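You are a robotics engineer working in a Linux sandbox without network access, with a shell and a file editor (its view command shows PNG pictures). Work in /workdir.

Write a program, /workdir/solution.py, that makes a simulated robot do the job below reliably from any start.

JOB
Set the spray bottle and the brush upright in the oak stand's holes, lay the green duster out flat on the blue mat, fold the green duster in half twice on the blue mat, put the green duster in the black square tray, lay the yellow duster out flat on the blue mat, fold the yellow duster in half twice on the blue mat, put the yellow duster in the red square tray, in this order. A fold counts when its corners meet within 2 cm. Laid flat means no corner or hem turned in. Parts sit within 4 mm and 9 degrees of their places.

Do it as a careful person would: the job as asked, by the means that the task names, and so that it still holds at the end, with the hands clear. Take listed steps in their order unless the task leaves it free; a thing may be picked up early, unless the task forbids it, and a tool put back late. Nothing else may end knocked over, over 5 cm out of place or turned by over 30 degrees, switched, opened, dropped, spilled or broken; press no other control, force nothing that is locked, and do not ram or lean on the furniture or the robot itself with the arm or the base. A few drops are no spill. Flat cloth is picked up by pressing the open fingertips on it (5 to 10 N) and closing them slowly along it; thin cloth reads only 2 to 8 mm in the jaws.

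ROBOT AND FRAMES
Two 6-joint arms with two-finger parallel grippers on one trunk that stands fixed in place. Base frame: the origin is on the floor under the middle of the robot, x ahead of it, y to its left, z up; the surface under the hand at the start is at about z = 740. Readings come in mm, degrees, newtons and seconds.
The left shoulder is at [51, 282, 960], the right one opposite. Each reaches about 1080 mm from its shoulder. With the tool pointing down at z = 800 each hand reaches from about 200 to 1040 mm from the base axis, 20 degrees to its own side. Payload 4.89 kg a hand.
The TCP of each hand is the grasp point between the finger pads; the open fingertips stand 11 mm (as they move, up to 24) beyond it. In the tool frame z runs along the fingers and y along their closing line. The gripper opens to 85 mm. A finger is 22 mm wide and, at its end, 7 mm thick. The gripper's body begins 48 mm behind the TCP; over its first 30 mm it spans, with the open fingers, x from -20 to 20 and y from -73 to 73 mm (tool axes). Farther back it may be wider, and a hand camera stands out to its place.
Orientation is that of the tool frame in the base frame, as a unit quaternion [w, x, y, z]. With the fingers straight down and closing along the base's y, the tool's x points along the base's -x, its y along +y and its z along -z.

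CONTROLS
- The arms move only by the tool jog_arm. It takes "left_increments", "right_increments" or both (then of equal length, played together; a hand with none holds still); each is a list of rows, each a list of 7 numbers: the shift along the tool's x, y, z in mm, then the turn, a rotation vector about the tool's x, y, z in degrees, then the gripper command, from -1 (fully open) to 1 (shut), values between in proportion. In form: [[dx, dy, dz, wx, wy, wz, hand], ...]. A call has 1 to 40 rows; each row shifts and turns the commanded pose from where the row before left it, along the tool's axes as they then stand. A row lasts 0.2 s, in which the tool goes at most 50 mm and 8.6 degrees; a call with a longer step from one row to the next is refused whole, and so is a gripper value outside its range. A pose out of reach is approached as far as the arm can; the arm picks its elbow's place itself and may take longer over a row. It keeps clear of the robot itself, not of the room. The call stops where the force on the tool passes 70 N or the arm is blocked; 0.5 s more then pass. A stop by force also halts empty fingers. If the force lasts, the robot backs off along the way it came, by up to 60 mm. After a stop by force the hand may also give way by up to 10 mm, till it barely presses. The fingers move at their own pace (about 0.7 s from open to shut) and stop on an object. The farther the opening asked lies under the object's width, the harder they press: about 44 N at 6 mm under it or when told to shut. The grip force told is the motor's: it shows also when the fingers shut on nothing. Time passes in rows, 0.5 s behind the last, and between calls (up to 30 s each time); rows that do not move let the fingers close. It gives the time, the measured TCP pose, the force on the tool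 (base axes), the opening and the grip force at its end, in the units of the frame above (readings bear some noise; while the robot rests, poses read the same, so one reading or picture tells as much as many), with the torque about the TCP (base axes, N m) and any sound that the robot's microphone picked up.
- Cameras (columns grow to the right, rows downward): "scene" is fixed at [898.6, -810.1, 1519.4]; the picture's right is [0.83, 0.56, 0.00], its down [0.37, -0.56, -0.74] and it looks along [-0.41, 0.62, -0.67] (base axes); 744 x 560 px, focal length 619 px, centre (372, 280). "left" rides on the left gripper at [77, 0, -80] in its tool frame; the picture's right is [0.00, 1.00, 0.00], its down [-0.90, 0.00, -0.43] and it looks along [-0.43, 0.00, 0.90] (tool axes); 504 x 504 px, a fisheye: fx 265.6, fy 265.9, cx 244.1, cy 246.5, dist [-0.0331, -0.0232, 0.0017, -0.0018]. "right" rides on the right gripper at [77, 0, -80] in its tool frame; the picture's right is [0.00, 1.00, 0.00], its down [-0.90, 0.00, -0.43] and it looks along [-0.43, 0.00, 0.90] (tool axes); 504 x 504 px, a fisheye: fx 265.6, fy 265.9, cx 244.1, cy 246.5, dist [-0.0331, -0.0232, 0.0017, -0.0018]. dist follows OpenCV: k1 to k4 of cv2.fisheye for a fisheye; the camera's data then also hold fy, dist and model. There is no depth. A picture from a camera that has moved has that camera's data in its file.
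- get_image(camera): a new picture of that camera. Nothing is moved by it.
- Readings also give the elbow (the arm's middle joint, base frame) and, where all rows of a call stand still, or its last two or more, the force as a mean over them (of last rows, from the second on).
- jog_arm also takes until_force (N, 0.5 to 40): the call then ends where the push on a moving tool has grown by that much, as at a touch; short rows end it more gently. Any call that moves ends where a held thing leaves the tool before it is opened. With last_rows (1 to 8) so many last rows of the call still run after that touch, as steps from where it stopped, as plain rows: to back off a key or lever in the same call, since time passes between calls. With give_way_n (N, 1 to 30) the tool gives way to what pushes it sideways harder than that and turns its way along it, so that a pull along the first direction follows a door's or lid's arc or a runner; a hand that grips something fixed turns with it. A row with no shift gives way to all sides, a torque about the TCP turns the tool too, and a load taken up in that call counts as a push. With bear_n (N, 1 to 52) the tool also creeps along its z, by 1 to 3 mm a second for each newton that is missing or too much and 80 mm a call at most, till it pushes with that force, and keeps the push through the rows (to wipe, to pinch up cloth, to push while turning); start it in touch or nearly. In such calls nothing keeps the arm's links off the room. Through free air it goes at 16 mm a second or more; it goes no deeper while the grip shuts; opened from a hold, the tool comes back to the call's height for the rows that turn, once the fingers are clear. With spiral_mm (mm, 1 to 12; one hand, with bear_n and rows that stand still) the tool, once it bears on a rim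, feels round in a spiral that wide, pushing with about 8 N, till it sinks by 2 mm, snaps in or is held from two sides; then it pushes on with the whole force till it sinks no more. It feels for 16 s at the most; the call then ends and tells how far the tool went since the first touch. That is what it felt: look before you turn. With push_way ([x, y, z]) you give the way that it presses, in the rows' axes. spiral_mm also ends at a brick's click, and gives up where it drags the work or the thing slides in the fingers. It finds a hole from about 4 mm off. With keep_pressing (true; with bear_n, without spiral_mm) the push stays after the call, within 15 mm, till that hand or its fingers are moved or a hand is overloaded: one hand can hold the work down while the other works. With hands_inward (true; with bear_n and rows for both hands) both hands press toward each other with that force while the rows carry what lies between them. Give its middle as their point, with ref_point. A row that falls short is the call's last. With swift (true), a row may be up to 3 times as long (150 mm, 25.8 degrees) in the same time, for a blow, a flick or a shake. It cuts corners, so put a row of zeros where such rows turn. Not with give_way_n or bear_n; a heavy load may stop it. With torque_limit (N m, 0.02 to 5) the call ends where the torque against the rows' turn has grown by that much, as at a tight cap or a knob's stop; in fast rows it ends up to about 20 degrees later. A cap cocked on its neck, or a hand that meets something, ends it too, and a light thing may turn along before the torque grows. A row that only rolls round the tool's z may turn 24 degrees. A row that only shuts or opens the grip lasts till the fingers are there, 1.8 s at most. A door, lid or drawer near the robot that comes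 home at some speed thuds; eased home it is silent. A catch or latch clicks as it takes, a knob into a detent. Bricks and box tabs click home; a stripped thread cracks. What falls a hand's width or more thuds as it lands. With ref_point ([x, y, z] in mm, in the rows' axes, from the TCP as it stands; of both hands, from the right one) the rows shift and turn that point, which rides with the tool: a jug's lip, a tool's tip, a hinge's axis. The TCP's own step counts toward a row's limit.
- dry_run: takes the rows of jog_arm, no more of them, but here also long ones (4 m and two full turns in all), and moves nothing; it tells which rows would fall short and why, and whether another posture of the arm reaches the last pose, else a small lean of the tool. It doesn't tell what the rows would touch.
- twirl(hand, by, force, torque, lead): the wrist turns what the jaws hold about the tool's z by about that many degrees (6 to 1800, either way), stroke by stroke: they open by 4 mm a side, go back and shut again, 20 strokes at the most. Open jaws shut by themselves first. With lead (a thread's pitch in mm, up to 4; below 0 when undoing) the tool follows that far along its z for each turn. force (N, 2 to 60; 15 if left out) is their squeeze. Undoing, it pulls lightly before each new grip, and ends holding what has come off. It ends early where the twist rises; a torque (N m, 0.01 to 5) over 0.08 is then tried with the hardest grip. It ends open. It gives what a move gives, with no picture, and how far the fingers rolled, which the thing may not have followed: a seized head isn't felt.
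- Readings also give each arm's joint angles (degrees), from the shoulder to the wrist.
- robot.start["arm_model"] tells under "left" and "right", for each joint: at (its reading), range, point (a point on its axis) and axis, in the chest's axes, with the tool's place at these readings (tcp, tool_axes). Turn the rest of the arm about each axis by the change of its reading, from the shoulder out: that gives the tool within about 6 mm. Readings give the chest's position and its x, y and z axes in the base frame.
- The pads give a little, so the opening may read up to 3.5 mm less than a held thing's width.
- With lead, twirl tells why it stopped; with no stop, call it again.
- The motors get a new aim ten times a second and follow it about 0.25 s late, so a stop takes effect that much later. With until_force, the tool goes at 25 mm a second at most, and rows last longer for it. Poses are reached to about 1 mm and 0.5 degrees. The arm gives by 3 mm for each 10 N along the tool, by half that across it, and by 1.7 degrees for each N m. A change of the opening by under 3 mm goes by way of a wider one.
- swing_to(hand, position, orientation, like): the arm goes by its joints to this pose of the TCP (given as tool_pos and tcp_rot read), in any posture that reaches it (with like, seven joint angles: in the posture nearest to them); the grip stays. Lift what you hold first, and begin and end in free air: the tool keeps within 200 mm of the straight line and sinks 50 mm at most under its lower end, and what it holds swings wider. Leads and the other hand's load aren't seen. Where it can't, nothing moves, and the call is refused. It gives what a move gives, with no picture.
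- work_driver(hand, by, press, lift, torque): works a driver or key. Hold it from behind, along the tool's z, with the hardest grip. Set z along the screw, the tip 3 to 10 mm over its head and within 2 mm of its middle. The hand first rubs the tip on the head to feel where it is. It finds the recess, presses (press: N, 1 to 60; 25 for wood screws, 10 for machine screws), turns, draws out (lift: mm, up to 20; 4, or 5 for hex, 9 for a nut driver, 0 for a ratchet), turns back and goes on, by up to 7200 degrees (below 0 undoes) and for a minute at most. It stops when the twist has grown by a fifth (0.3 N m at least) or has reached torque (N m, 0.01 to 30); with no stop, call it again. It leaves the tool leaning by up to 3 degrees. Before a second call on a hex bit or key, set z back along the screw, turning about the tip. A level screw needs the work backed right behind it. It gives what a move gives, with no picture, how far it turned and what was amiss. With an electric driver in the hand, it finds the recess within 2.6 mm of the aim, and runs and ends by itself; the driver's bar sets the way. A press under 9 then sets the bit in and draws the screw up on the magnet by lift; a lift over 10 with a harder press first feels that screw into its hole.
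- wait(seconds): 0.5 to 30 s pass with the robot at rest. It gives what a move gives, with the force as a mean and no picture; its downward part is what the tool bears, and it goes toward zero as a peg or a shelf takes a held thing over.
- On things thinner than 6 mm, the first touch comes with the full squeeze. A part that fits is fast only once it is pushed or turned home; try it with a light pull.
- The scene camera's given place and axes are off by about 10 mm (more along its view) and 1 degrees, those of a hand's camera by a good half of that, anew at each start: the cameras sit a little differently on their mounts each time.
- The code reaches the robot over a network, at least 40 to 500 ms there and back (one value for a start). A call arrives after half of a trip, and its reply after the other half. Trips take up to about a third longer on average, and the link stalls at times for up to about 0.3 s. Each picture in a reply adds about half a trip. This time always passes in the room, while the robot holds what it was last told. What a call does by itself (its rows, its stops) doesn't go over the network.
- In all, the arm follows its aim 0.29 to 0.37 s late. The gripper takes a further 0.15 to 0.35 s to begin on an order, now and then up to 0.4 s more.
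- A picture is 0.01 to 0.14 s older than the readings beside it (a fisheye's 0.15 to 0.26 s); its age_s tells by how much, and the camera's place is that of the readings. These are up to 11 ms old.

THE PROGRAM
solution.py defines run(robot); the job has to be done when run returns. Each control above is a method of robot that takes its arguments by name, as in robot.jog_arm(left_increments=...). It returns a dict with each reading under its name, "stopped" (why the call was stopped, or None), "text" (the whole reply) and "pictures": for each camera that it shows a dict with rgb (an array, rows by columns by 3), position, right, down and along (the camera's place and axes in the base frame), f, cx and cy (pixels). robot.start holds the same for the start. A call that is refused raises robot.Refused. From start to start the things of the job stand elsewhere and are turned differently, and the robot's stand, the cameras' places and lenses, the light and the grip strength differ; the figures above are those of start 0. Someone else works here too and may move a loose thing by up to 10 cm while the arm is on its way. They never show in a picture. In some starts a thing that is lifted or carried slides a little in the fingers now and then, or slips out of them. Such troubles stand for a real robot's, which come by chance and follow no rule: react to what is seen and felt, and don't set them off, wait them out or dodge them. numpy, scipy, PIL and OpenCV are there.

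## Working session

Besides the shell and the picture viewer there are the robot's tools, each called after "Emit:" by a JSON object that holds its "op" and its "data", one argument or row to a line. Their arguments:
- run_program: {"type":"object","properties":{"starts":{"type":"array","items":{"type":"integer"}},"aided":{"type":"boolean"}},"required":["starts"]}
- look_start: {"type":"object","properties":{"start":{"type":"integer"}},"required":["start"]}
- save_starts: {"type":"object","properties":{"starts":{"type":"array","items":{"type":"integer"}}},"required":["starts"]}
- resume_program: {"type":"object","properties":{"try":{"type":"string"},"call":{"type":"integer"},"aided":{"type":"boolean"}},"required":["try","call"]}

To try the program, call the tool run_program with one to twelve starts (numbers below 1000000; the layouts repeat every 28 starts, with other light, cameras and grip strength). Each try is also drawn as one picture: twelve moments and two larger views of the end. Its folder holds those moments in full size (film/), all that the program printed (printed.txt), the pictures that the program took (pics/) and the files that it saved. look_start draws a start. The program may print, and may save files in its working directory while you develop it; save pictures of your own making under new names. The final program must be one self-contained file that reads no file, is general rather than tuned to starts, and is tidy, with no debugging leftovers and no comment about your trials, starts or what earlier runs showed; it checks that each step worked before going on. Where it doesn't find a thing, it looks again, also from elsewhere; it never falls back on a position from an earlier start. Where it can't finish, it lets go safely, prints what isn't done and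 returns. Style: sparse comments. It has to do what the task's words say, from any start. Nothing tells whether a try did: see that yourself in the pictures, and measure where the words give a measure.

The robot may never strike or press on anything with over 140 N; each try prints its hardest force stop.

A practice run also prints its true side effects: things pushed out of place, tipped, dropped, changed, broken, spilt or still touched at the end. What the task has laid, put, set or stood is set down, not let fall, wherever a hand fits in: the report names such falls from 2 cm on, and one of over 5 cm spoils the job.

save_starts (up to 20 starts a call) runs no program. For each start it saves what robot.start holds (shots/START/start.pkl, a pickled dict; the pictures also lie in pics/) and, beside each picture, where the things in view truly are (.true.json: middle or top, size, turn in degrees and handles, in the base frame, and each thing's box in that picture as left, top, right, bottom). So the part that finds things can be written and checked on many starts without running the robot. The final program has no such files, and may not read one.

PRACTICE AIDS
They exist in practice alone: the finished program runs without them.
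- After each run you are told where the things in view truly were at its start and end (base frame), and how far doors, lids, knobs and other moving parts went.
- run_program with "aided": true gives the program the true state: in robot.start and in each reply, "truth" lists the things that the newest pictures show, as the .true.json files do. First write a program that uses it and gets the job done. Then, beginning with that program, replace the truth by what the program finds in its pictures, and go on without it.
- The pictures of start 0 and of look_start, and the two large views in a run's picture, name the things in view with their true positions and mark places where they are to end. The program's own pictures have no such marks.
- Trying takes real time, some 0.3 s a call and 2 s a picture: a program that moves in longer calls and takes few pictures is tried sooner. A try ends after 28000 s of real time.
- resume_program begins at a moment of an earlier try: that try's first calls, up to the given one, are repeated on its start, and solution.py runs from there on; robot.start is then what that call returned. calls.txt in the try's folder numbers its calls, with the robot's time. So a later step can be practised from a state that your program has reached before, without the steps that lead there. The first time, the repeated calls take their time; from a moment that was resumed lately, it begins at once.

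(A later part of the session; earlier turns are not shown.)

View /workdir/v/scenes2.png

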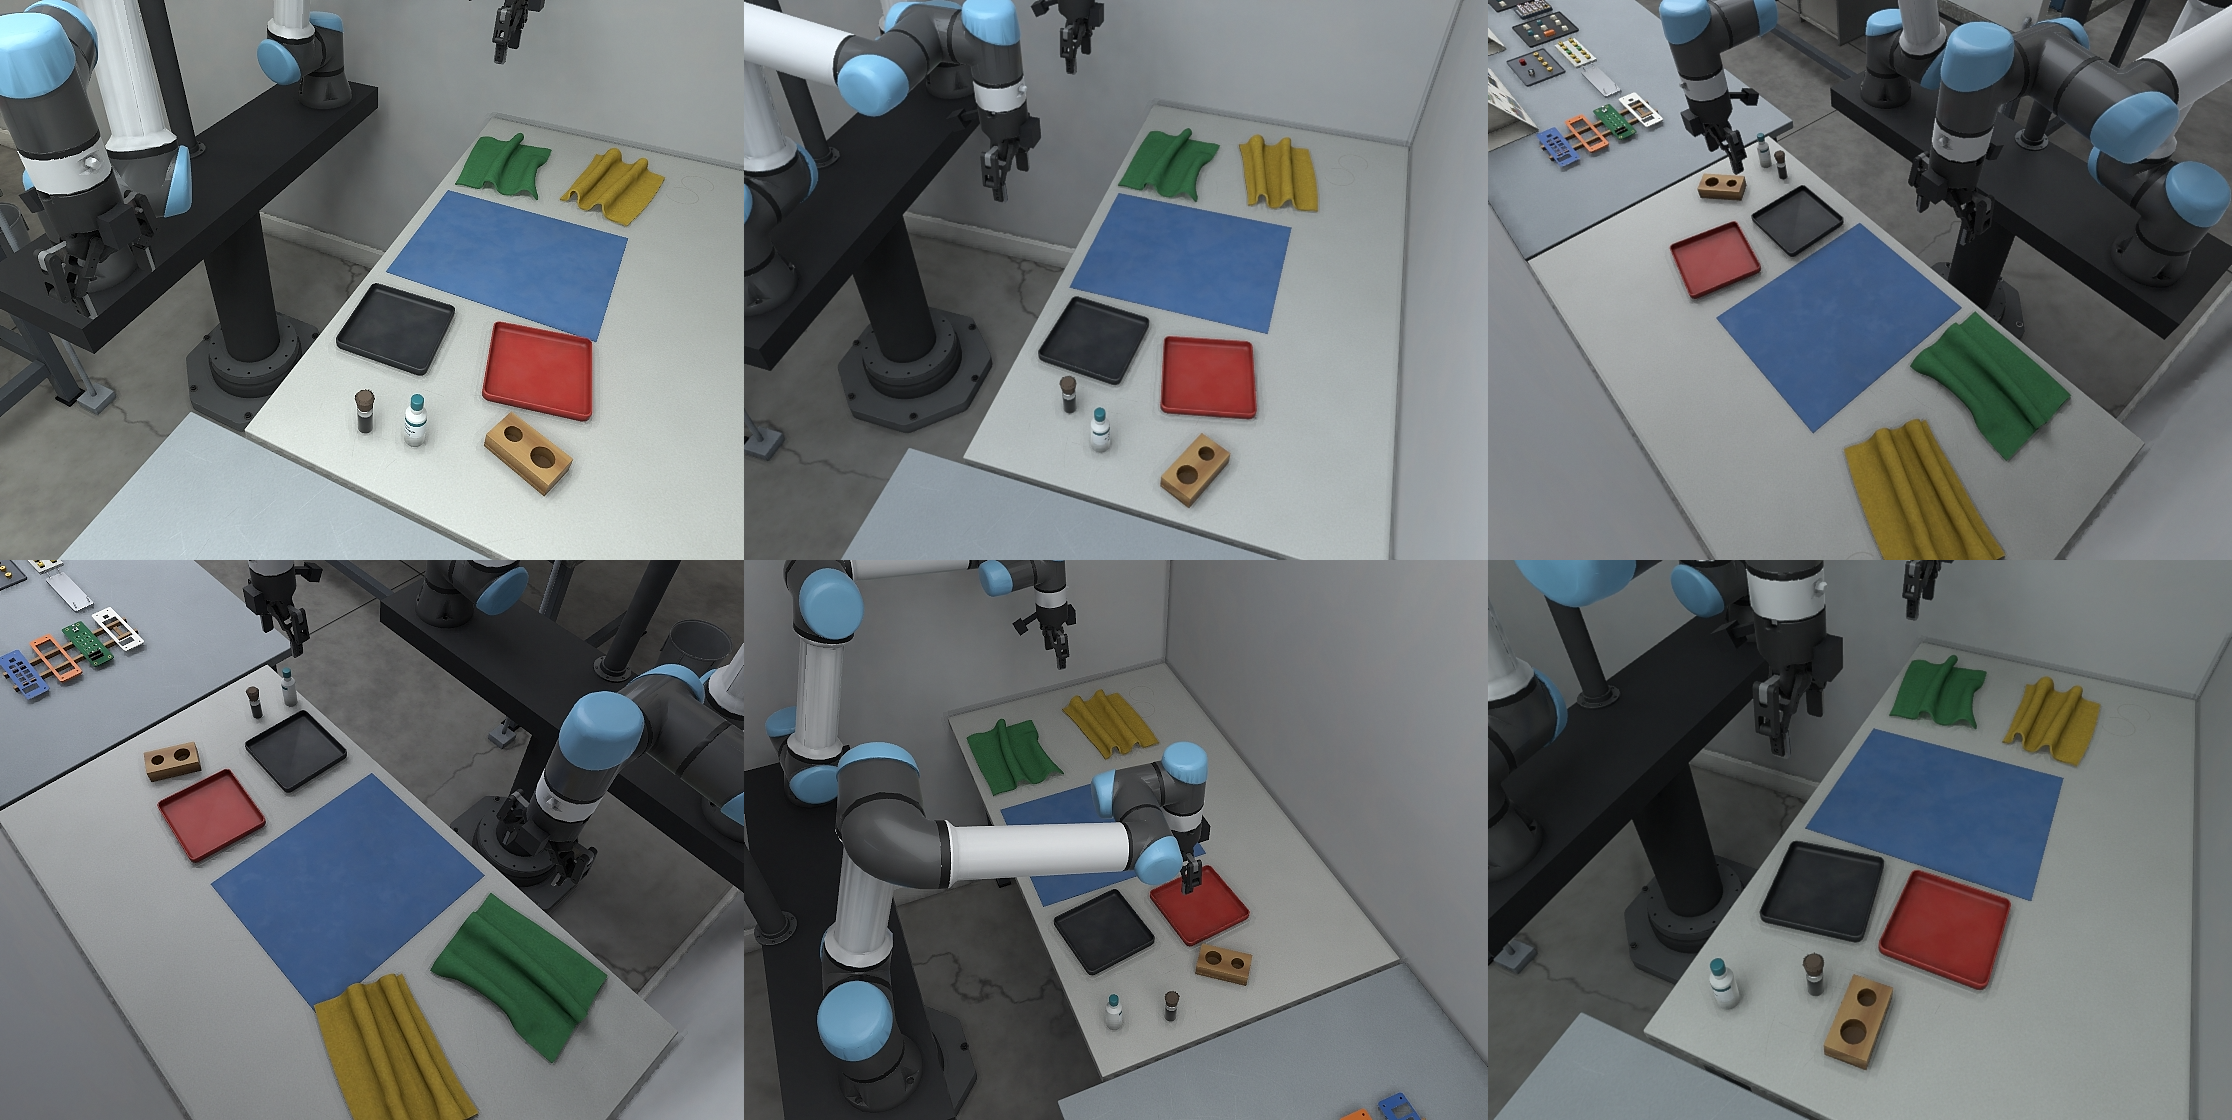

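View /workdir/v/scenes3.png

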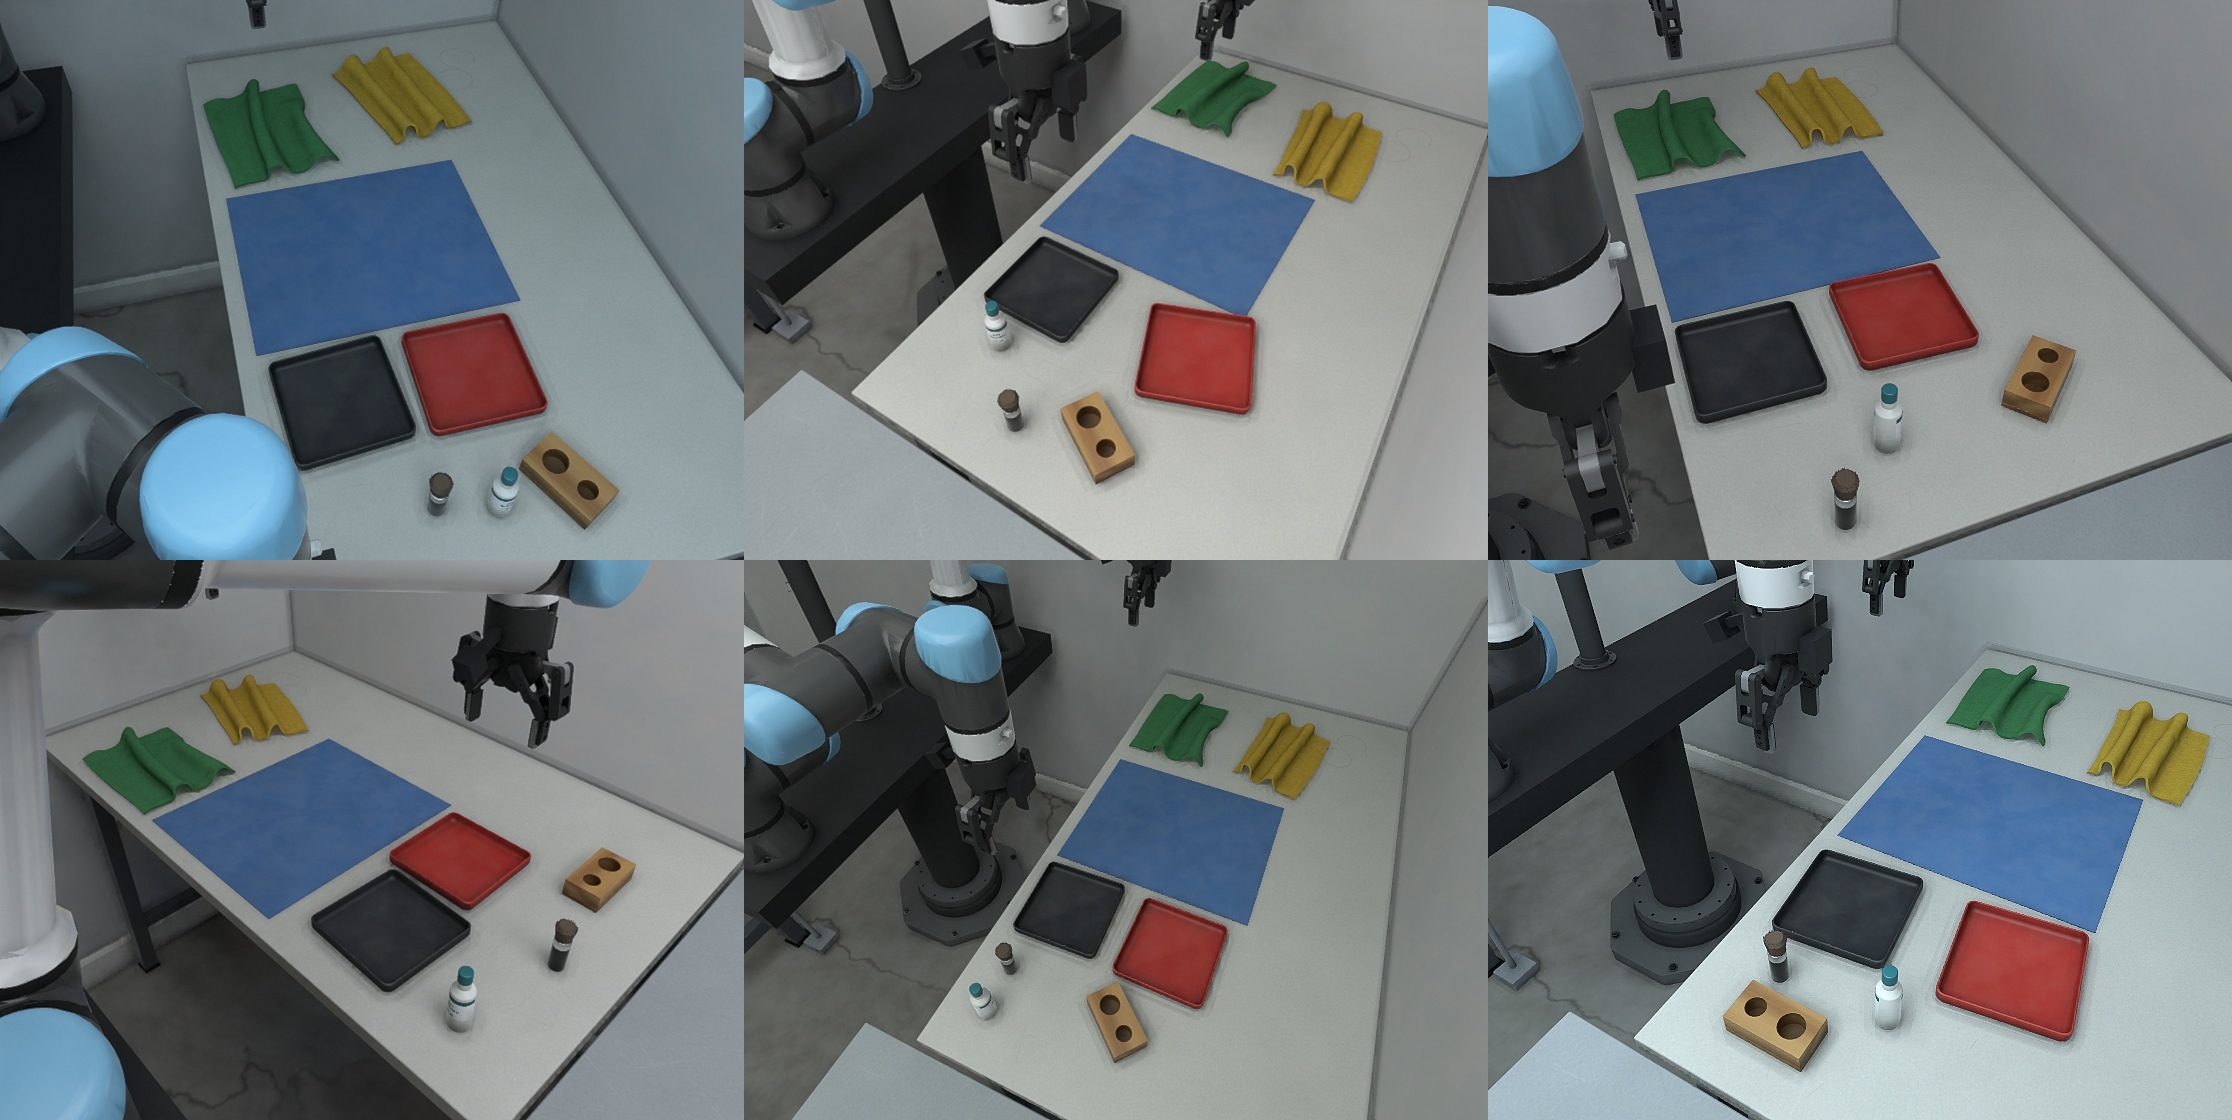

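```bash
cd /workdir; python3 -c "
from PIL import Image
M=Image.new('RGB',(504*4,504*2))
for i,s in enumerate([1,2,3,23]):
    M.paste(Image.open(f'shots/{s}/pics/000_left.png'),(504*i,0))
    M.paste(Image.open(f'shots/{s}/pics/000_right.png'),(504*i,504))
M.save('v/hands.png')
im=Image.open('shots/8/pics/000_scene.png')
M=Image.new('RGB',(1500,1000))
M.paste(im.crop((50,90,400,280)).resize((1400,760),Image.LANCZOS).crop((0,0,1400,600)),(0,0))
M.paste(im.crop((370,360,700,540)).resize((733,400),Image.LANCZOS),(0,600))
M.save('v/zoom.png')
"
```

```text
(no output)
```

View /workdir/v/hands.png

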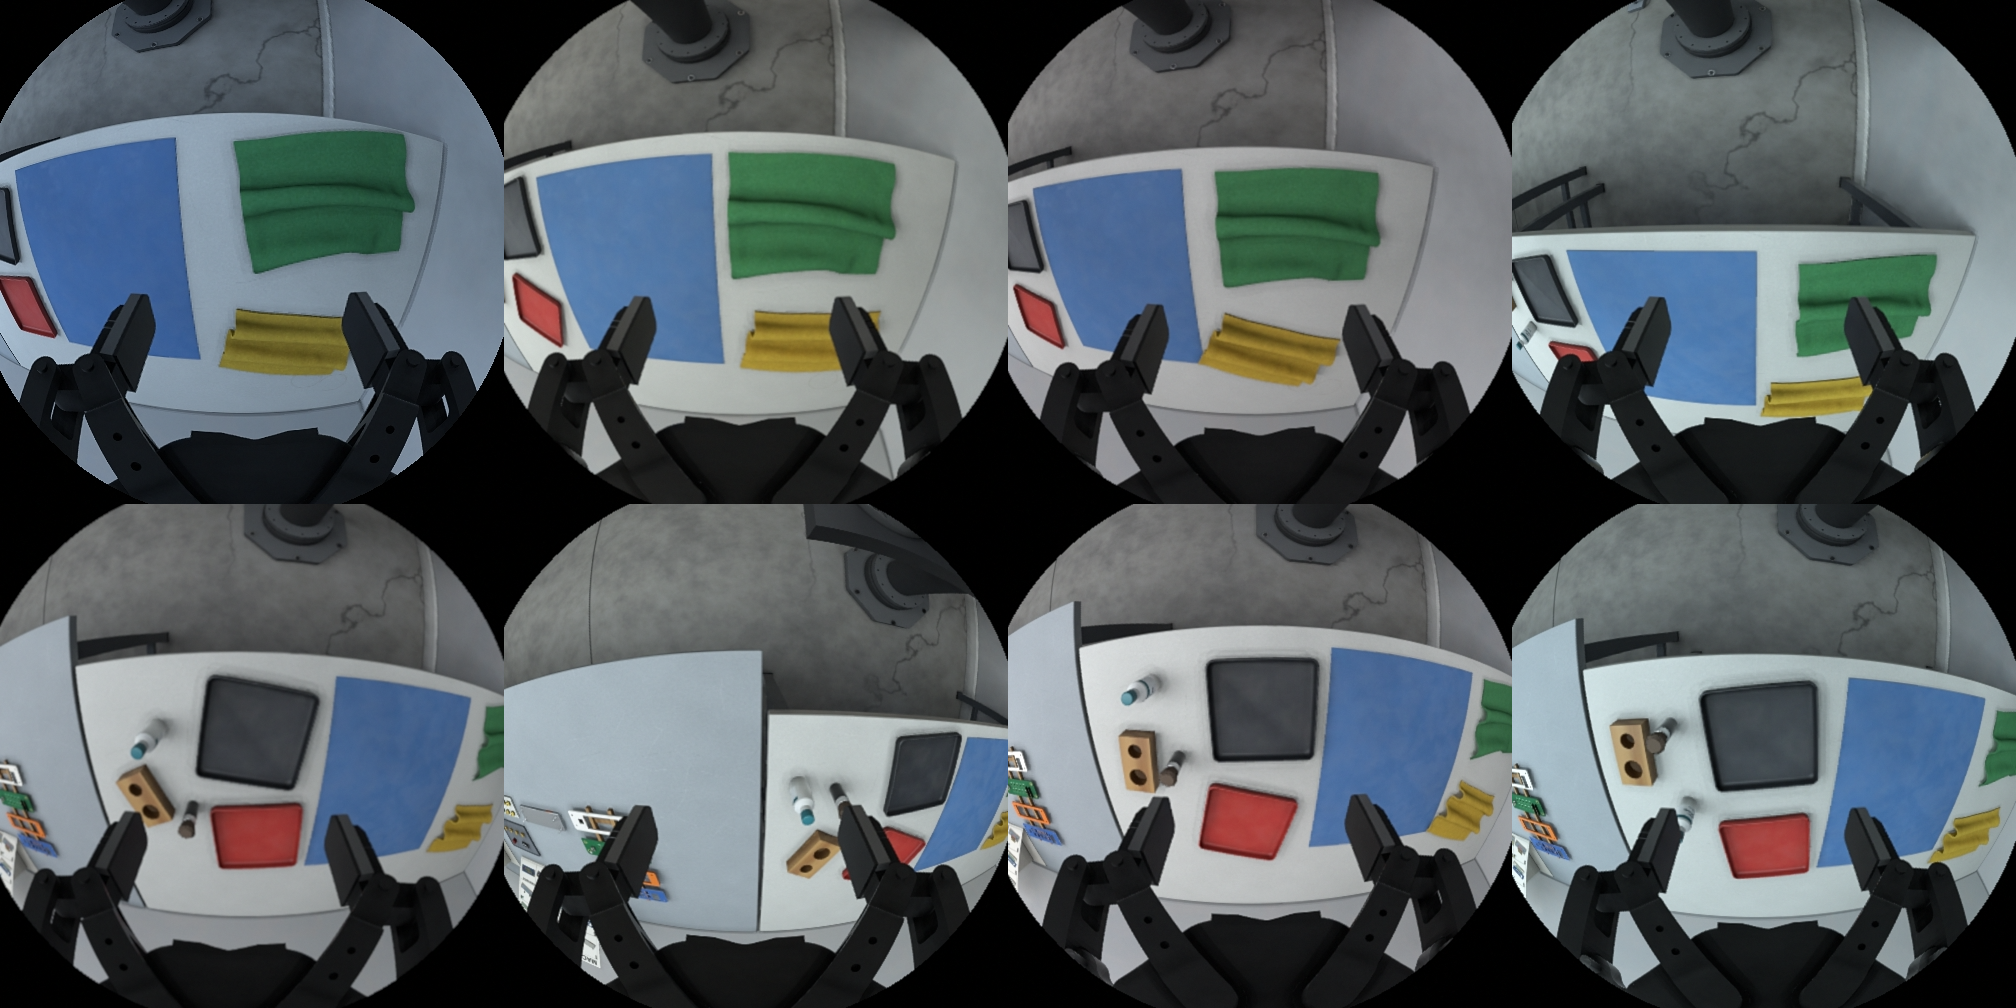

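View /workdir/v/zoom.png

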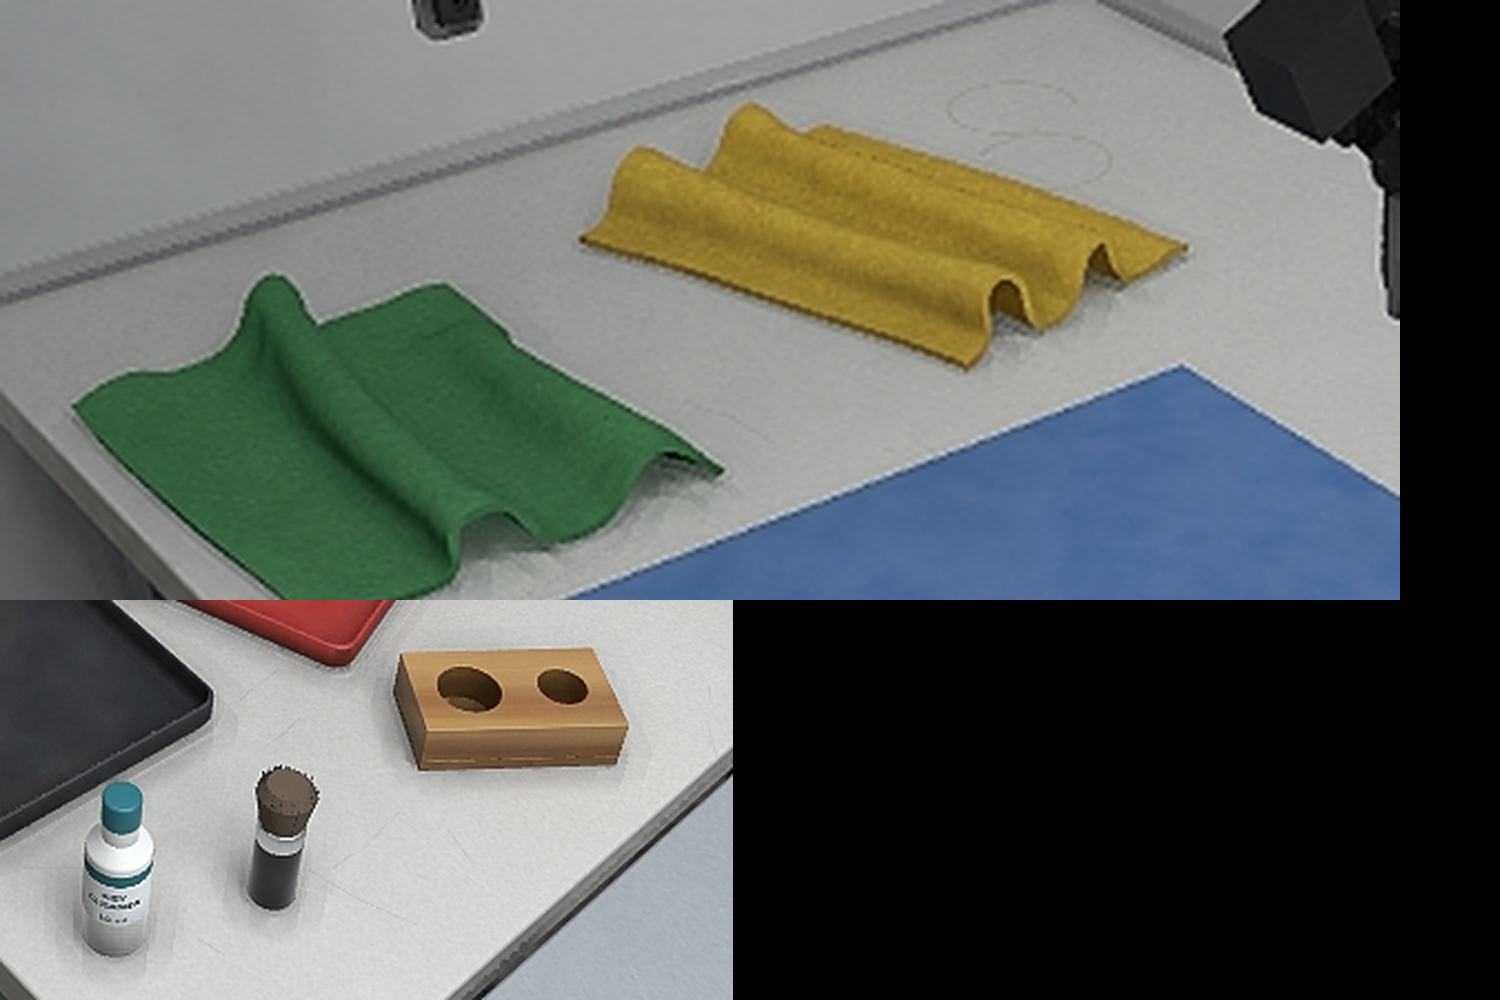

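```bash
mkdir -p /workdir/dev && cd /workdir/dev && cat > xlib.py <<'EOF'
import time, json, pickle
import numpy as np, cv2
from scipy.spatial.transform import Rotation as Rot
from PIL import Image
np.set_printoptions(precision=1, suppress=True, linewidth=200)
DOWN = np.diag([-1., 1., -1.])
def rz(a): return Rot.from_euler('z', a, degrees=True).as_matrix()
def rv(v): return Rot.from_rotvec(np.asarray(v, float), degrees=True).as_matrix()
def ori(yaw=0, pitch=0, roll=0):
    """pitch>0: fingers lean toward +x (before yaw); roll>0: fingers lean toward +y."""
    return rz(yaw) @ rv([0, -pitch, 0]) @ rv([roll, 0, 0]) @ DOWN
def gcmd(w): return float(np.clip(1 - 2 * w / 85., -1, 1))
class X:
    def __init__(s, robot):
        s.r = robot; s.last = robot.start; s.n = 0; s.truth = {}
        s.state = dict(robot.start)
        s.w = {h: (85 if robot.start[h + '_grip_width'] > 80 else (0 if robot.start[h + '_finger_force'] > 10 else robot.start[h + '_grip_width'])) for h in ('left', 'right')}
        s.note(robot.start)
    def note(s, r):
        s.last = r; s.state.update(r)
        tr = r.get('truth')
        if tr:
            for t in (tr['things'] if isinstance(tr, dict) else tr): s.truth[t['name']] = t
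        return r
    def pose(s, h):
        q = s.state[h + '_tcp_rot']
        return np.array(s.state[h + '_tool_pos'], float), Rot.from_quat([q[1], q[2], q[3], q[0]]).as_matrix()
    def show(s, tag, hs=('left', 'right')):
        o = f'{tag}: t={s.state["t"]} '
        for h in hs:
            o += f'| {h[0]} {s.state[h+"_tool_pos"]} F{s.state[h+"_ft_force"]} w{s.state[h+"_grip_width"]} g{s.state[h+"_finger_force"]} '
        print(o, s.last.get('stopped') or '', flush=True)
    def path(s, plans, step=40, turn=8, tag='', **kw):
        """plans: hand -> list of (p, R, w); equal lengths; None keeps"""
        hs = list(plans); cur = {h: (*s.pose(h), s.w[h]) for h in hs}; rows = {h: [] for h in hs}
        for k in range(len(plans[hs[0]])):
            n = 1; tg = {}
            for h in hs:
                e = plans[h][k]; p, R, w = e[:3]; p0, R0, w0 = cur[h]
                p = p0 if p is None else np.array(p, float); R = R0 if R is None else R; w = w0 if w is None else w
                r = Rot.from_matrix(R0.T @ R).as_rotvec(degrees=True); tg[h] = (p, R, w, r)
                n = max(n, int(np.ceil(np.linalg.norm(p - p0) / step)), int(np.ceil(np.linalg.norm(r) / turn)), e[3] if len(e) > 3 else 1)
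            for h in hs:
                p, R, w, r = tg[h]; p0, R0, w0 = cur[h]
                for i in range(n):
                    Ri = R0 @ rv(r * i / n)
                    rows[h].append([*map(float, Ri.T @ (p - p0) / n), *map(float, r / n), gcmd(w0 + (w - w0) * (i + 1) / n)])
                cur[h] = (p, R, w)
        N = len(rows[hs[0]])
        for a in range(0, N, 40):
            r = s.note(s.r.jog_arm(**{h + '_increments': rows[h][a:a + 40] for h in hs}, **kw))
            if r['stopped']: break
        for h in hs: s.w[h] = cur[h][2]
        s.show(tag, hs)
        return r
    def go(s, h, p=None, R=None, w=None, n=1, **kw): return s.path({h: [(p, R, w, n)]}, **kw)
    def pic(s, cam, tag=''):
        r = s.note(s.r.get_image(camera=cam)); p = r['pictures'][cam]
        s.n += 1
        with open(f'p{s.n:02d}_{cam}_{tag}.pkl', 'wb') as f: pickle.dump((p, {k: v for k, v in s.state.items() if k != 'pictures'}), f)
        return p
    def cloth(s, name):
        t = s.truth[name + ' duster']; print('   ', name, t.get('centre'), t.get('corners'), t.get('top_z'), flush=True)
        return np.array(t['corners'])
EOF
cat > e1.py <<'EOF'
def run(robot):
    x = X(robot)
    print(json.dumps(robot.start.get('truth')))
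    c = x.cloth('green')
    t0=time.time()
    a = c[3] + [20, 35, 0]
    r = x.path({'left': [([a[0], a[1], 800], ori(0), 50)], 'right': [([450, -350, 1050], ori(0), 85)]}, tag='above')
    print(r['text'], list(r.keys()), time.time()-t0)
    x.pic('left', 'above')
    r = x.go('left', [a[0], a[1], 750], step=5, until_force=4, tag='touch'); print(r['text'])
    r = x.go('left', n=4, bear_n=7, tag='bear'); print(r['text'])
    x.pic('left', 'pressed')
    r = x.go('left', w=0, n=12, bear_n=7, tag='close'); print(r['text'])
    x.pic('left', 'closed'); x.pic('scene'); x.cloth('green')
    p, R = x.pose('left')
    r = x.go('left', p + [0, 0, 80], step=20, tag='lift'); print(r['text'])
    x.pic('left', 'lift'); x.pic('scene'); x.cloth('green')
    r = x.go('left', p + [80, -100, 330], step=30, tag='lift')
    x.pic('left', 'lift'); x.pic('scene'); x.pic('right'); x.cloth('green')
    print(time.time()-t0)
EOF
cat xlib.py e1.py > ../solution.py
```

```text
(no output)
```

Emit:
{"op": "run_program", "data": {
  "starts": [0],
  "aided": true
}}

```text
start 0: the program ran to its end; ended at 15 s after 15 calls; force stops 0; side effects: polish green is still touched; picture: runs/003_start0/film.png
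truly, at the start (base frame, mm): oak stand middle [600.0, -470.0, 756.0], turned 178.0 degrees; spray bottle middle [474.0, -480.0, 790.0], turned -56.0 degrees; dusting brush middle [416.0, -438.0, 780.0], turned -108.0 degrees; green duster middle [512.0, 360.0, 751.0]; blue mat top [635.0, 45.0, 742.0], turned -90.0 degrees; duster tray black top [513.0, -275.0, 744.0], turned -26.0 degrees; yellow duster middle [791.0, 385.0, 753.0]; duster tray red top [757.0, -238.0, 744.0], turned -95.0 degrees; square tray middle [513.0, -275.0, 750.0], turned -26.0 degrees; spacer frame middle [620.0, -905.0, 754.0], turned -90.0 degrees
truly, at the end (base frame, mm): oak stand middle [600.0, -470.0, 756.0], turned 178.0 degrees; spray bottle middle [474.0, -480.0, 790.0], turned -56.0 degrees; dusting brush middle [416.0, -438.0, 780.0], turned -108.0 degrees; green duster middle [557.0, 159.0, 939.0]; blue mat top [635.0, 45.0, 742.0], turned -90.0 degrees; duster tray black top [513.0, -275.0, 744.0], turned -26.0 degrees; yellow duster middle [791.0, 385.0, 753.0]; duster tray red top [757.0, -238.0, 744.0], turned -95.0 degrees; square tray middle [513.0, -275.0, 750.0], turned -26.0 degrees; square tray middle [757.0, -238.0, 750.0], turned -95.0 degrees
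width: 85.2
right_finger_force: 0.1
right_joint angles: [-9.7, -14.9, 0.0, 116.7, 101.8, 90.0, -9.6]
right_elbow: [-45.1, -396.3, 1369.3]
left joints allow a turn about the tool's z of: [180.0, -170.0]
chest position: [-0.2, 0.0, 959.9]
chest axes: [[1.0, 0.0, 0.0001], [0.0, 1.0, 0.0], [-0.0001, 0.0, 1.0]]
close: t=10.2 | l [454.7, 256.4, 767.5] F[1.2, 0.4, 6.6] w4.5 g44.6  
t: 10.2
left_tool_pos: [454.7, 256.4, 767.5]
left_tcp_rot: [0.002, -0.002, 1.0, 0.001]
left_ft_force: [1.2, 0.4, 6.6]
left_mean force: [0.21, 0.5, 8.29]
left_moment: [0.03, -0.01, 0.06]
left_grip_width: 4.5
left_finger_force: 44.6
left_joint angles: [4.3, 18.6, 0.0, 135.8, 154.7, 90.1, 4.5]
left_elbow: [196.4, 404.3, 1362.2]
right_tool_pos: [451.8, -351.0, 1048.5]
right_tcp_rot: [0.0, 0.0, 1.0, 0.0]
right_ft_force: [-0.4, 0.5, 0.0]
right_mean force: [-0.21, 0.12, 0.0]
right_moment: [-0.02, 0.0, 0.02]
right_grip_width: 85.2
right_finger_force: 0.0
right_joint angles: [-9.7, -14.9, 0.0, 116.7, 101.8, 90.0, -9.6]
right_elbow: [-45.1, -396.3, 1369.3]
left joints allow a turn about the tool's z of: [180.0, -170.0]
chest position: [-0.2, 0.0, 959.9]
chest axes: [[1.0, 0.0, 0.0001], [0.0, 1.0, 0.0], [-0.0001, 0.0, 1.0]]
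    green [509.0, 352.0, 750.0] [[629.0, 251.0, 743.0], [593.0, 498.0, 743.0], [389.0, 441.0, 740.0], [433.0, 244.0, 743.0]] 775.0
lift: t=12.0 | l [454.6, 256.6, 845.1] F[0.4, -1.1, 0.5] w4.5 g43.5  
t: 12.0
left_tool_pos: [454.6, 256.6, 845.1]
left_tcp_rot: [0.001, -0.002, 1.0, 0.0]
left_ft_force: [0.4, -1.1, 0.5]
left_moment: [0.0, 0.0, 0.08]
left_grip_width: 4.5
left_finger_force: 43.5
left_joint angles: [4.2, 6.4, 0.0, 132.5, 139.0, 90.0, 4.4]
left_elbow: [108.5, 407.9, 1381.5]
right_tool_pos: [451.8, -350.9, 1048.5]
right_tcp_rot: [0.0, 0.0, 1.0, 0.0]
right_ft_force: [0.8, -0.1, -0.1]
right_moment: [0.01, -0.05, 0.01]
right_grip_width: 85.2
right_finger_force: 0.1
right_joint angles: [-9.7, -14.9, 0.0, 116.7, 101.8, 90.0, -9.6]
right_elbow: [-45.1, -396.3, 1369.3]
left joints allow a turn about the tool's z of: [180.0, -170.0]
chest position: [-0.2, 0.0, 959.9]
chest axes: [[1.0, 0.0, 0.0], [0.0, 1.0, 0.0], [0.0, 0.0, 1.0]]
    green [507.0, 342.0, 760.0] [[636.0, 243.0, 743.0], [591.0, 496.0, 743.0], [374.0, 392.0, 725.0], [428.0, 250.0, 809.0]] 833.0
lift: t=14.9 | l [537.6, 154.8, 1095.9] F[-0.5, 0.0, -0.6] w4.5 g44.0  
    green [558.0, 157.0, 939.0] [[607.0, 131.0, 870.0], [592.0, 202.0, 824.0], [526.0, 206.0, 801.0], [509.0, 112.0, 891.0]] 1084.0
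41.02076077461243
```

```bash
cd /workdir; ls -t
```

```text
runs
solution.py
dev
v
shots
pics
start0
```

```bash
cd /workdir/runs/003_start0; ls -R . | head -80; cat calls.txt | cut -c1-250; head -c 6000 printed.txt
```

```text
.:
calls.txt
film
film.png
p01_left_above.pkl
p02_left_pressed.pkl
p03_left_closed.pkl
p04_scene_.pkl
p05_left_lift.pkl
p06_scene_.pkl
p07_left_lift.pkl
p08_scene_.pkl
p09_right_.pkl
pics
printed.txt
solution.py

./film:
00_0s.png
01_0s.png
02_6s.png
03_6s.png
04_10s.png
05_10s.png
06_12s.png
07_12s.png
08_15s.png
09_15s.png
10_15s.png
11_15s.png

./pics:
000_left.json
000_left.png
000_right.json
000_right.png
000_scene.json
000_scene.png
002_left.json
002_left.png
006_left.json
006_left.png
008_left.json
008_left.png
009_scene.json
009_scene.png
011_left.json
011_left.png
012_scene.json
012_scene.png
014_left.json
014_left.png
015_scene.json
015_scene.png
016_right.json
016_right.png
1 2.2 s jog_arm
2 2.3 s get_image
3 4.9 s jog_arm
4 6.4 s jog_arm
5 6.5 s get_image
6 10.2 s jog_arm
7 10.3 s get_image
8 10.4 s get_image
9 12.0 s jog_arm
10 12.0 s get_image
11 12.1 s get_image
12 14.9 s jog_arm
13 14.9 s get_image
14 15.0 s get_image
15 15.1 s get_image
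[{"name": "oak stand", "centre": [600.0, -470.0, 756.0], "size": [110.0, 60.0, 32.0], "yaw": 178.0, "tilt": 0, "foot_top_z": [740.0, 772.0]}, {"name": "spray bottle", "centre": [474.0, -480.0, 790.0], "size": [32.0, 32.0, 100.0], "yaw": -56.0, "tilt": 0, "foot_top_z": [740.0, 840.0]}, {"name": "dusting brush", "centre": [416.0, -438.0, 780.0], "size": [29.0, 29.0, 81.0], "yaw": -108.0, "tilt": 0, "foot_top_z": [740.0, 821.0]}, {"name": "green duster", "centre": [512.0, 360.0, 751.0], "corners": [[629.0, 251.0, 743.0], [593.0, 498.0, 743.0], [402.0, 473.0, 743.0], [433.0, 222.0, 743.0]], "top_z": 777.0}, {"name": "blue mat", "top": [635.0, 45.0, 742.0], "size": [336.0, 416.0], "yaw": -90.0}, {"name": "duster tray black", "top": [513.0, -275.0, 744.0], "size": [164.0, 164.0], "yaw": -26.0}, {"name": "yellow duster", "centre": [791.0, 385.0, 753.0], "corners": [[875.0, 251.0, 744.0], [883.0, 507.0, 744.0], [703.0, 517.0, 744.0], [712.0, 264.0, 743.0]], "top_z": 778.0}, {"name": "duster tray red", "top": [757.0, -238.0, 744.0], "size": [164.0, 164.0], "yaw": -95.0}, {"name": "square tray", "centre": [513.0, -275.0, 750.0], "size": [170.0, 170.0, 20.0], "yaw": -26.0, "tilt": 0, "foot_top_z": [740.0, 760.0]}, {"name": "spacer frame", "centre": [620.0, -905.0, 754.0], "size": [184.0, 56.0, 4.0], "yaw": -90.0, "tilt": 0, "foot_top_z": [752.0, 756.0]}]
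    green [512.0, 360.0, 751.0] [[629.0, 251.0, 743.0], [593.0, 498.0, 743.0], [402.0, 473.0, 743.0], [433.0, 222.0, 743.0]] 777.0
above: t=2.2 | l [452.2, 256.6, 800.8] F[-0.3, -0.7, 0.8] w50.3 g0.0 | r [451.7, -350.7, 1048.5] F[-0.6, 0.6, 0.5] w85.2 g0.0  
t: 2.2
left_tool_pos: [452.2, 256.6, 800.8]
left_tcp_rot: [-0.001, 0.0, 1.0, 0.001]
left_ft_force: [-0.3, -0.7, 0.8]
left_moment: [0.0, -0.01, 0.02]
left_grip_width: 50.3
left_finger_force: 0.0
left_joint angles: [4.3, 12.8, 0.0, 134.9, 147.6, 90.1, 4.3]
left_elbow: [152.5, 406.1, 1373.2]
right_tool_pos: [451.7, -350.7, 1048.5]
right_tcp_rot: [-0.001, 0.001, 1.0, -0.002]
right_ft_force: [-0.6, 0.6, 0.5]
right_moment: [-0.02, 0.03, 0.0]
right_grip_width: 85.2
right_finger_force: 0.0
right_joint angles: [-9.5, -14.8, 0.0, 116.7, 101.8, 90.2, -9.5]
right_elbow: [-45.1, -396.3, 1369.3]
left joints allow a turn about the tool's z of: [180.0, -170.0]
right joints allow a turn about the tool's z of: [180.0, -160.0]
chest position: [-0.1, 0.0, 959.9]
chest axes: [[1.0, 0.0, -0.0001], [0.0, 1.0, 0.0], [0.0001, 0.0, 1.0]] ['stopped', 'text', 't', 'left_tool_pos', 'left_tcp_rot', 'left_ft_force', 'left_moment', 'left_grip_width', 'left_finger_force', 'left_joint angles', 'left_elbow', 'right_tool_pos', 'right_tcp_rot', 'right_ft_force', 'right_moment', 'right_grip_width', 'right_finger_force', 'right_joint angles', 'right_elbow', "left joints allow a turn about the tool's z of", "right joints allow a turn about the tool's z of", 'chest position', 'chest axes', 'truth', 'pictures'] 2.2221455574035645
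touch: t=4.9 | l [454.9, 256.4, 764.7] F[-0.3, 0.8, 3.0] w50.3 g0.2  stopped in row 10 (left hand): the force on the tool changed by as much as was asked; the commanded pose now lies on the row's line, as far along as the tool got
t: 4.9
left_tool_pos: [454.9, 256.4, 764.7]
left_tcp_rot: [0.0, 0.0, 1.0, 0.0]
left_ft_force: [-0.3, 0.8, 3.0]
left_moment: [0.01, 0.02, -0.04]
left_grip_width: 50.3
left_finger_force: 0.2
left_joint angles: [4.3, 19.1, 0.0, 135.7, 154.8, 90.0, 4.3]
left_elbow: [199.1, 404.7, 1359.7]
right_tool_pos: [451.8, -351.0, 1048.5]
right_tcp_rot: [0.0, 0.0, 1.0, 0.0]
right_ft_force: [0.5, 0.2, 0.6]
right_moment: [0.05, -0.01, -0.02]
right_grip_width: 85.2
right_finger_force: 0.1
right_joint angles: [-9.7, -14.9, 0.0, 116.7, 101.8, 90.0, -9.7]
right_elbow: [-45.1, -396.3, 1369.3]
left joints allow a turn about the tool's z of: [180.0, -170.0]
chest position: [-0.2, 0.0, 959.9]
chest axes: [[1.0, 0.0, 0.0001], [0.0, 1.0, 0.0], [-0.0001, 0.0, 1.0]]
stopped in row 10 (left hand): the force on the tool changed by as much as was asked; the commanded pose now lies on the row's line, as far along as the tool got
bear: t=6.4 | l [454.7, 256.5, 764.1] F[0.0, 0.4, 6.1] w50.3 g0.0  
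t: 6.4
left_tool_pos: [454.7, 256.5, 764.1]
left_tcp_rot: [0.0, 0.0, 1.0, 0.0]
left_ft_force: [0.0, 0.4, 6.1]
left_mean force: [-0.4, 0.06, 5.12]
left_moment: [-0.04, 0.04, 0.03]
left_grip_width: 50.3
left_finger_force: 0.0
left_joint angles: [4.2, 19.2, 0.0, 135.7, 154.9, 90.0, 4.3]
left_elbow: [199.6, 400.8, 1361.3]
right_tool_pos: [451.7, -351.0, 1048.6]
right_tcp_rot: [0.0, 0.0, 1.0, 0.0]
right_ft_force: [-0.5, 0.8, 0.4]
right_mean force: [-0.14, 0.03, -0.03]
right_moment: [-0.02, -0.03, -0.01]
right_grip_width: 85.2
right_finger_force: 0.1
right_joint angles: [-9.7, -14.9, 0.0, 116.7, 101.8, 90.0, -9.6]
right_elbow: [-45.1, -396.3, 1369.3]
left joints allow a turn about the tool's z of: [180.0, -170.0]
chest position: [-0.2, 0.0, 959.9]
chest axes: [[1.0, 0.0, 0.0001], [0.0, 1.0, 0.0], [-0.0001, 0.0, 1.0]]
close: t=10.2 | l [454.7, 256.4, 767.5] F[1.2, 0.4, 6.6] w4.5 g44.6  
t: 10.2
left_tool_pos: [454.7, 256.4, 767.5]
left_tcp_rot: [0.002, -0.002, 1.0, 0.001]
left_ft_force: [1.2, 0.4, 6.6]
left_mean force: [0.21, 0.5, 8.29]
left_moment: [0.03, -0.01, 0.06]
left_grip_width: 4.5
left_finger_force: 44.6
left_joint angles: [4.3, 18.6, 0.0, 135.8, 154.7, 90.1, 4.5]
left_elbow: [196.4, 404.3, 1362.2]
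right_tool_pos: [451.8, -351.0, 1048.5]
right_tcp_rot: [0.0, 0.0, 1.0, 0.0]
right_ft_force: [-0.4, 0.5, 0.0]
right_mean force: [-0.21, 0.12, 0.0]
right_moment: [-0.02, 0.0, 0.02]
right_grip_width: 85.2
right_finger_force: 0.0
right_joint angles: [-9.7, -14.9, 0.0, 116.7, 101.8, 90.0, -9.6]
right_elbow: [-45.1, -396.3, 1369.3]
left joints allow a turn about the tool's z of: [180.0, -170.0]
chest position: [-0.2, 0.0, 959.9]
chest axes: [[1.0, 0.0, 0.0001], [0.0, 1.0, 0.0], [-0.0001, 0.0, 1.0]]
    green [509.0, 352.0, 750.0] [[629.0, 251.0, 743.0], [593.0, 498.0, 743.0], [389.0, 441.0, 740.0], [433.0, 244.0, 743.0]] 775.0
lift: t=
```

View /workdir/runs/003_start0/film.png

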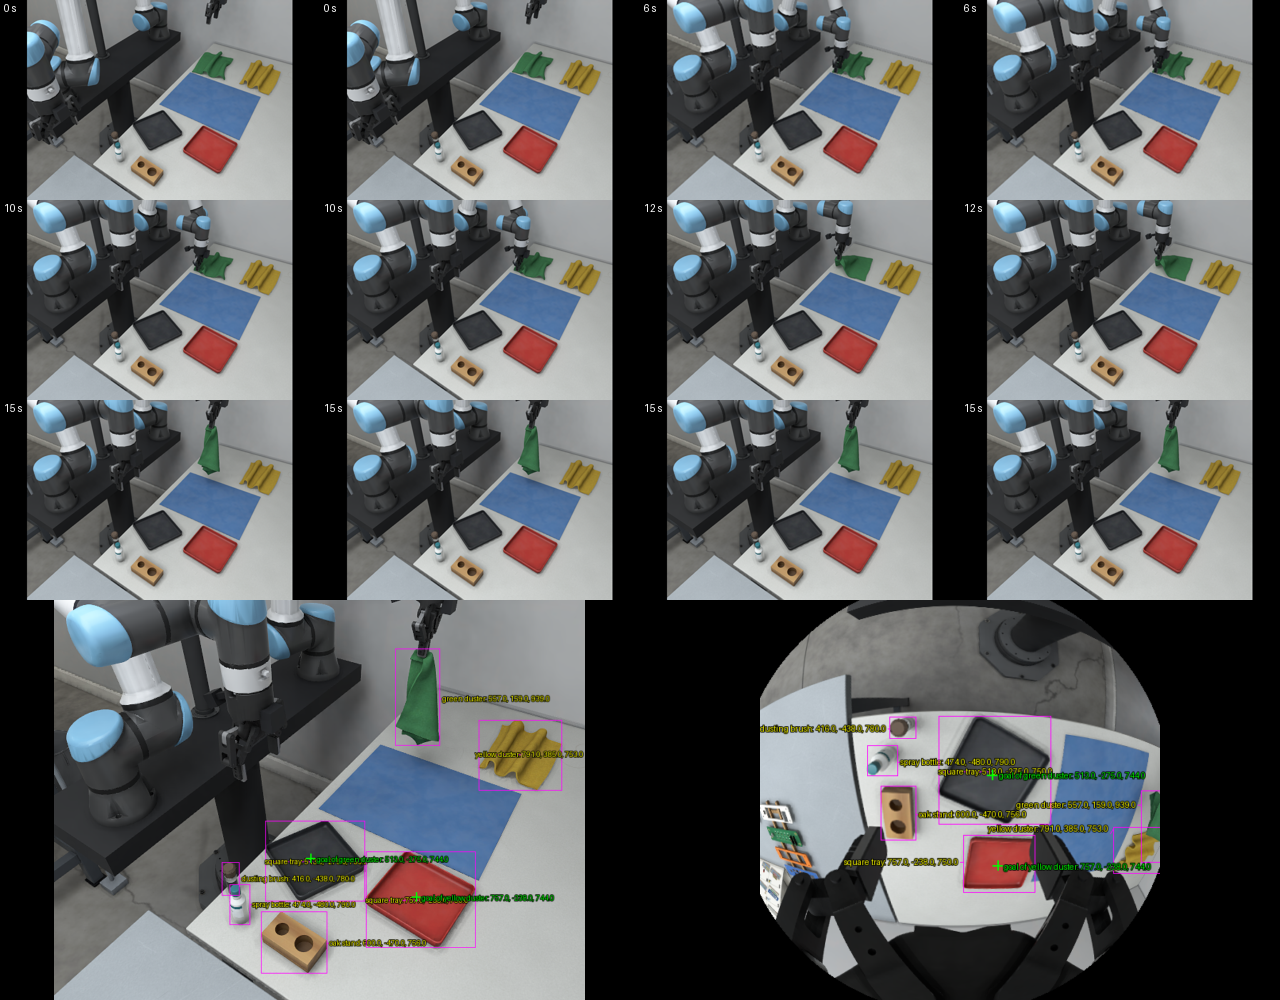

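```bash
cd /workdir/dev; cat > mont.py <<'EOF'
import sys, glob, os
from PIL import Image, ImageDraw
# usage: mont.py rundir out cols [crop spec] names...
d = glob.glob(f'/workdir/runs/{sys.argv[1]}*')[0]; out = sys.argv[2]; cols = int(sys.argv[3])
names = sys.argv[4:]
fs = sorted(f for f in glob.glob(d + '/pics/*.png') if not os.path.basename(f).startswith('000'))
S = int(os.environ.get('S', 500))
if names: fs = [f for f in fs if any(n in os.path.basename(f) for n in names)]
crop = {k: tuple(map(int, os.environ[k].split(','))) for k in ('scene', 'left', 'right') if k in os.environ}
M = Image.new('RGB', (S * cols, S * ((len(fs) + cols - 1) // cols)))
for i, f in enumerate(fs):
    im = Image.open(f).convert('RGB')
    for k, c in crop.items():
        if k in os.path.basename(f): im = im.crop(c)
    k = S / max(im.size); im = im.resize((int(im.width * k), int(im.height * k)), Image.LANCZOS)
    ImageDraw.Draw(im).text((3, 3), os.path.basename(f), fill=(255, 0, 255))
    M.paste(im, (S * (i % cols), S * (i // cols)))
M.save(f'/workdir/v/{out}.png')
EOF
scene=400,0,744,280 python3 mont.py 003 m 3
```

```text
(no output)
```

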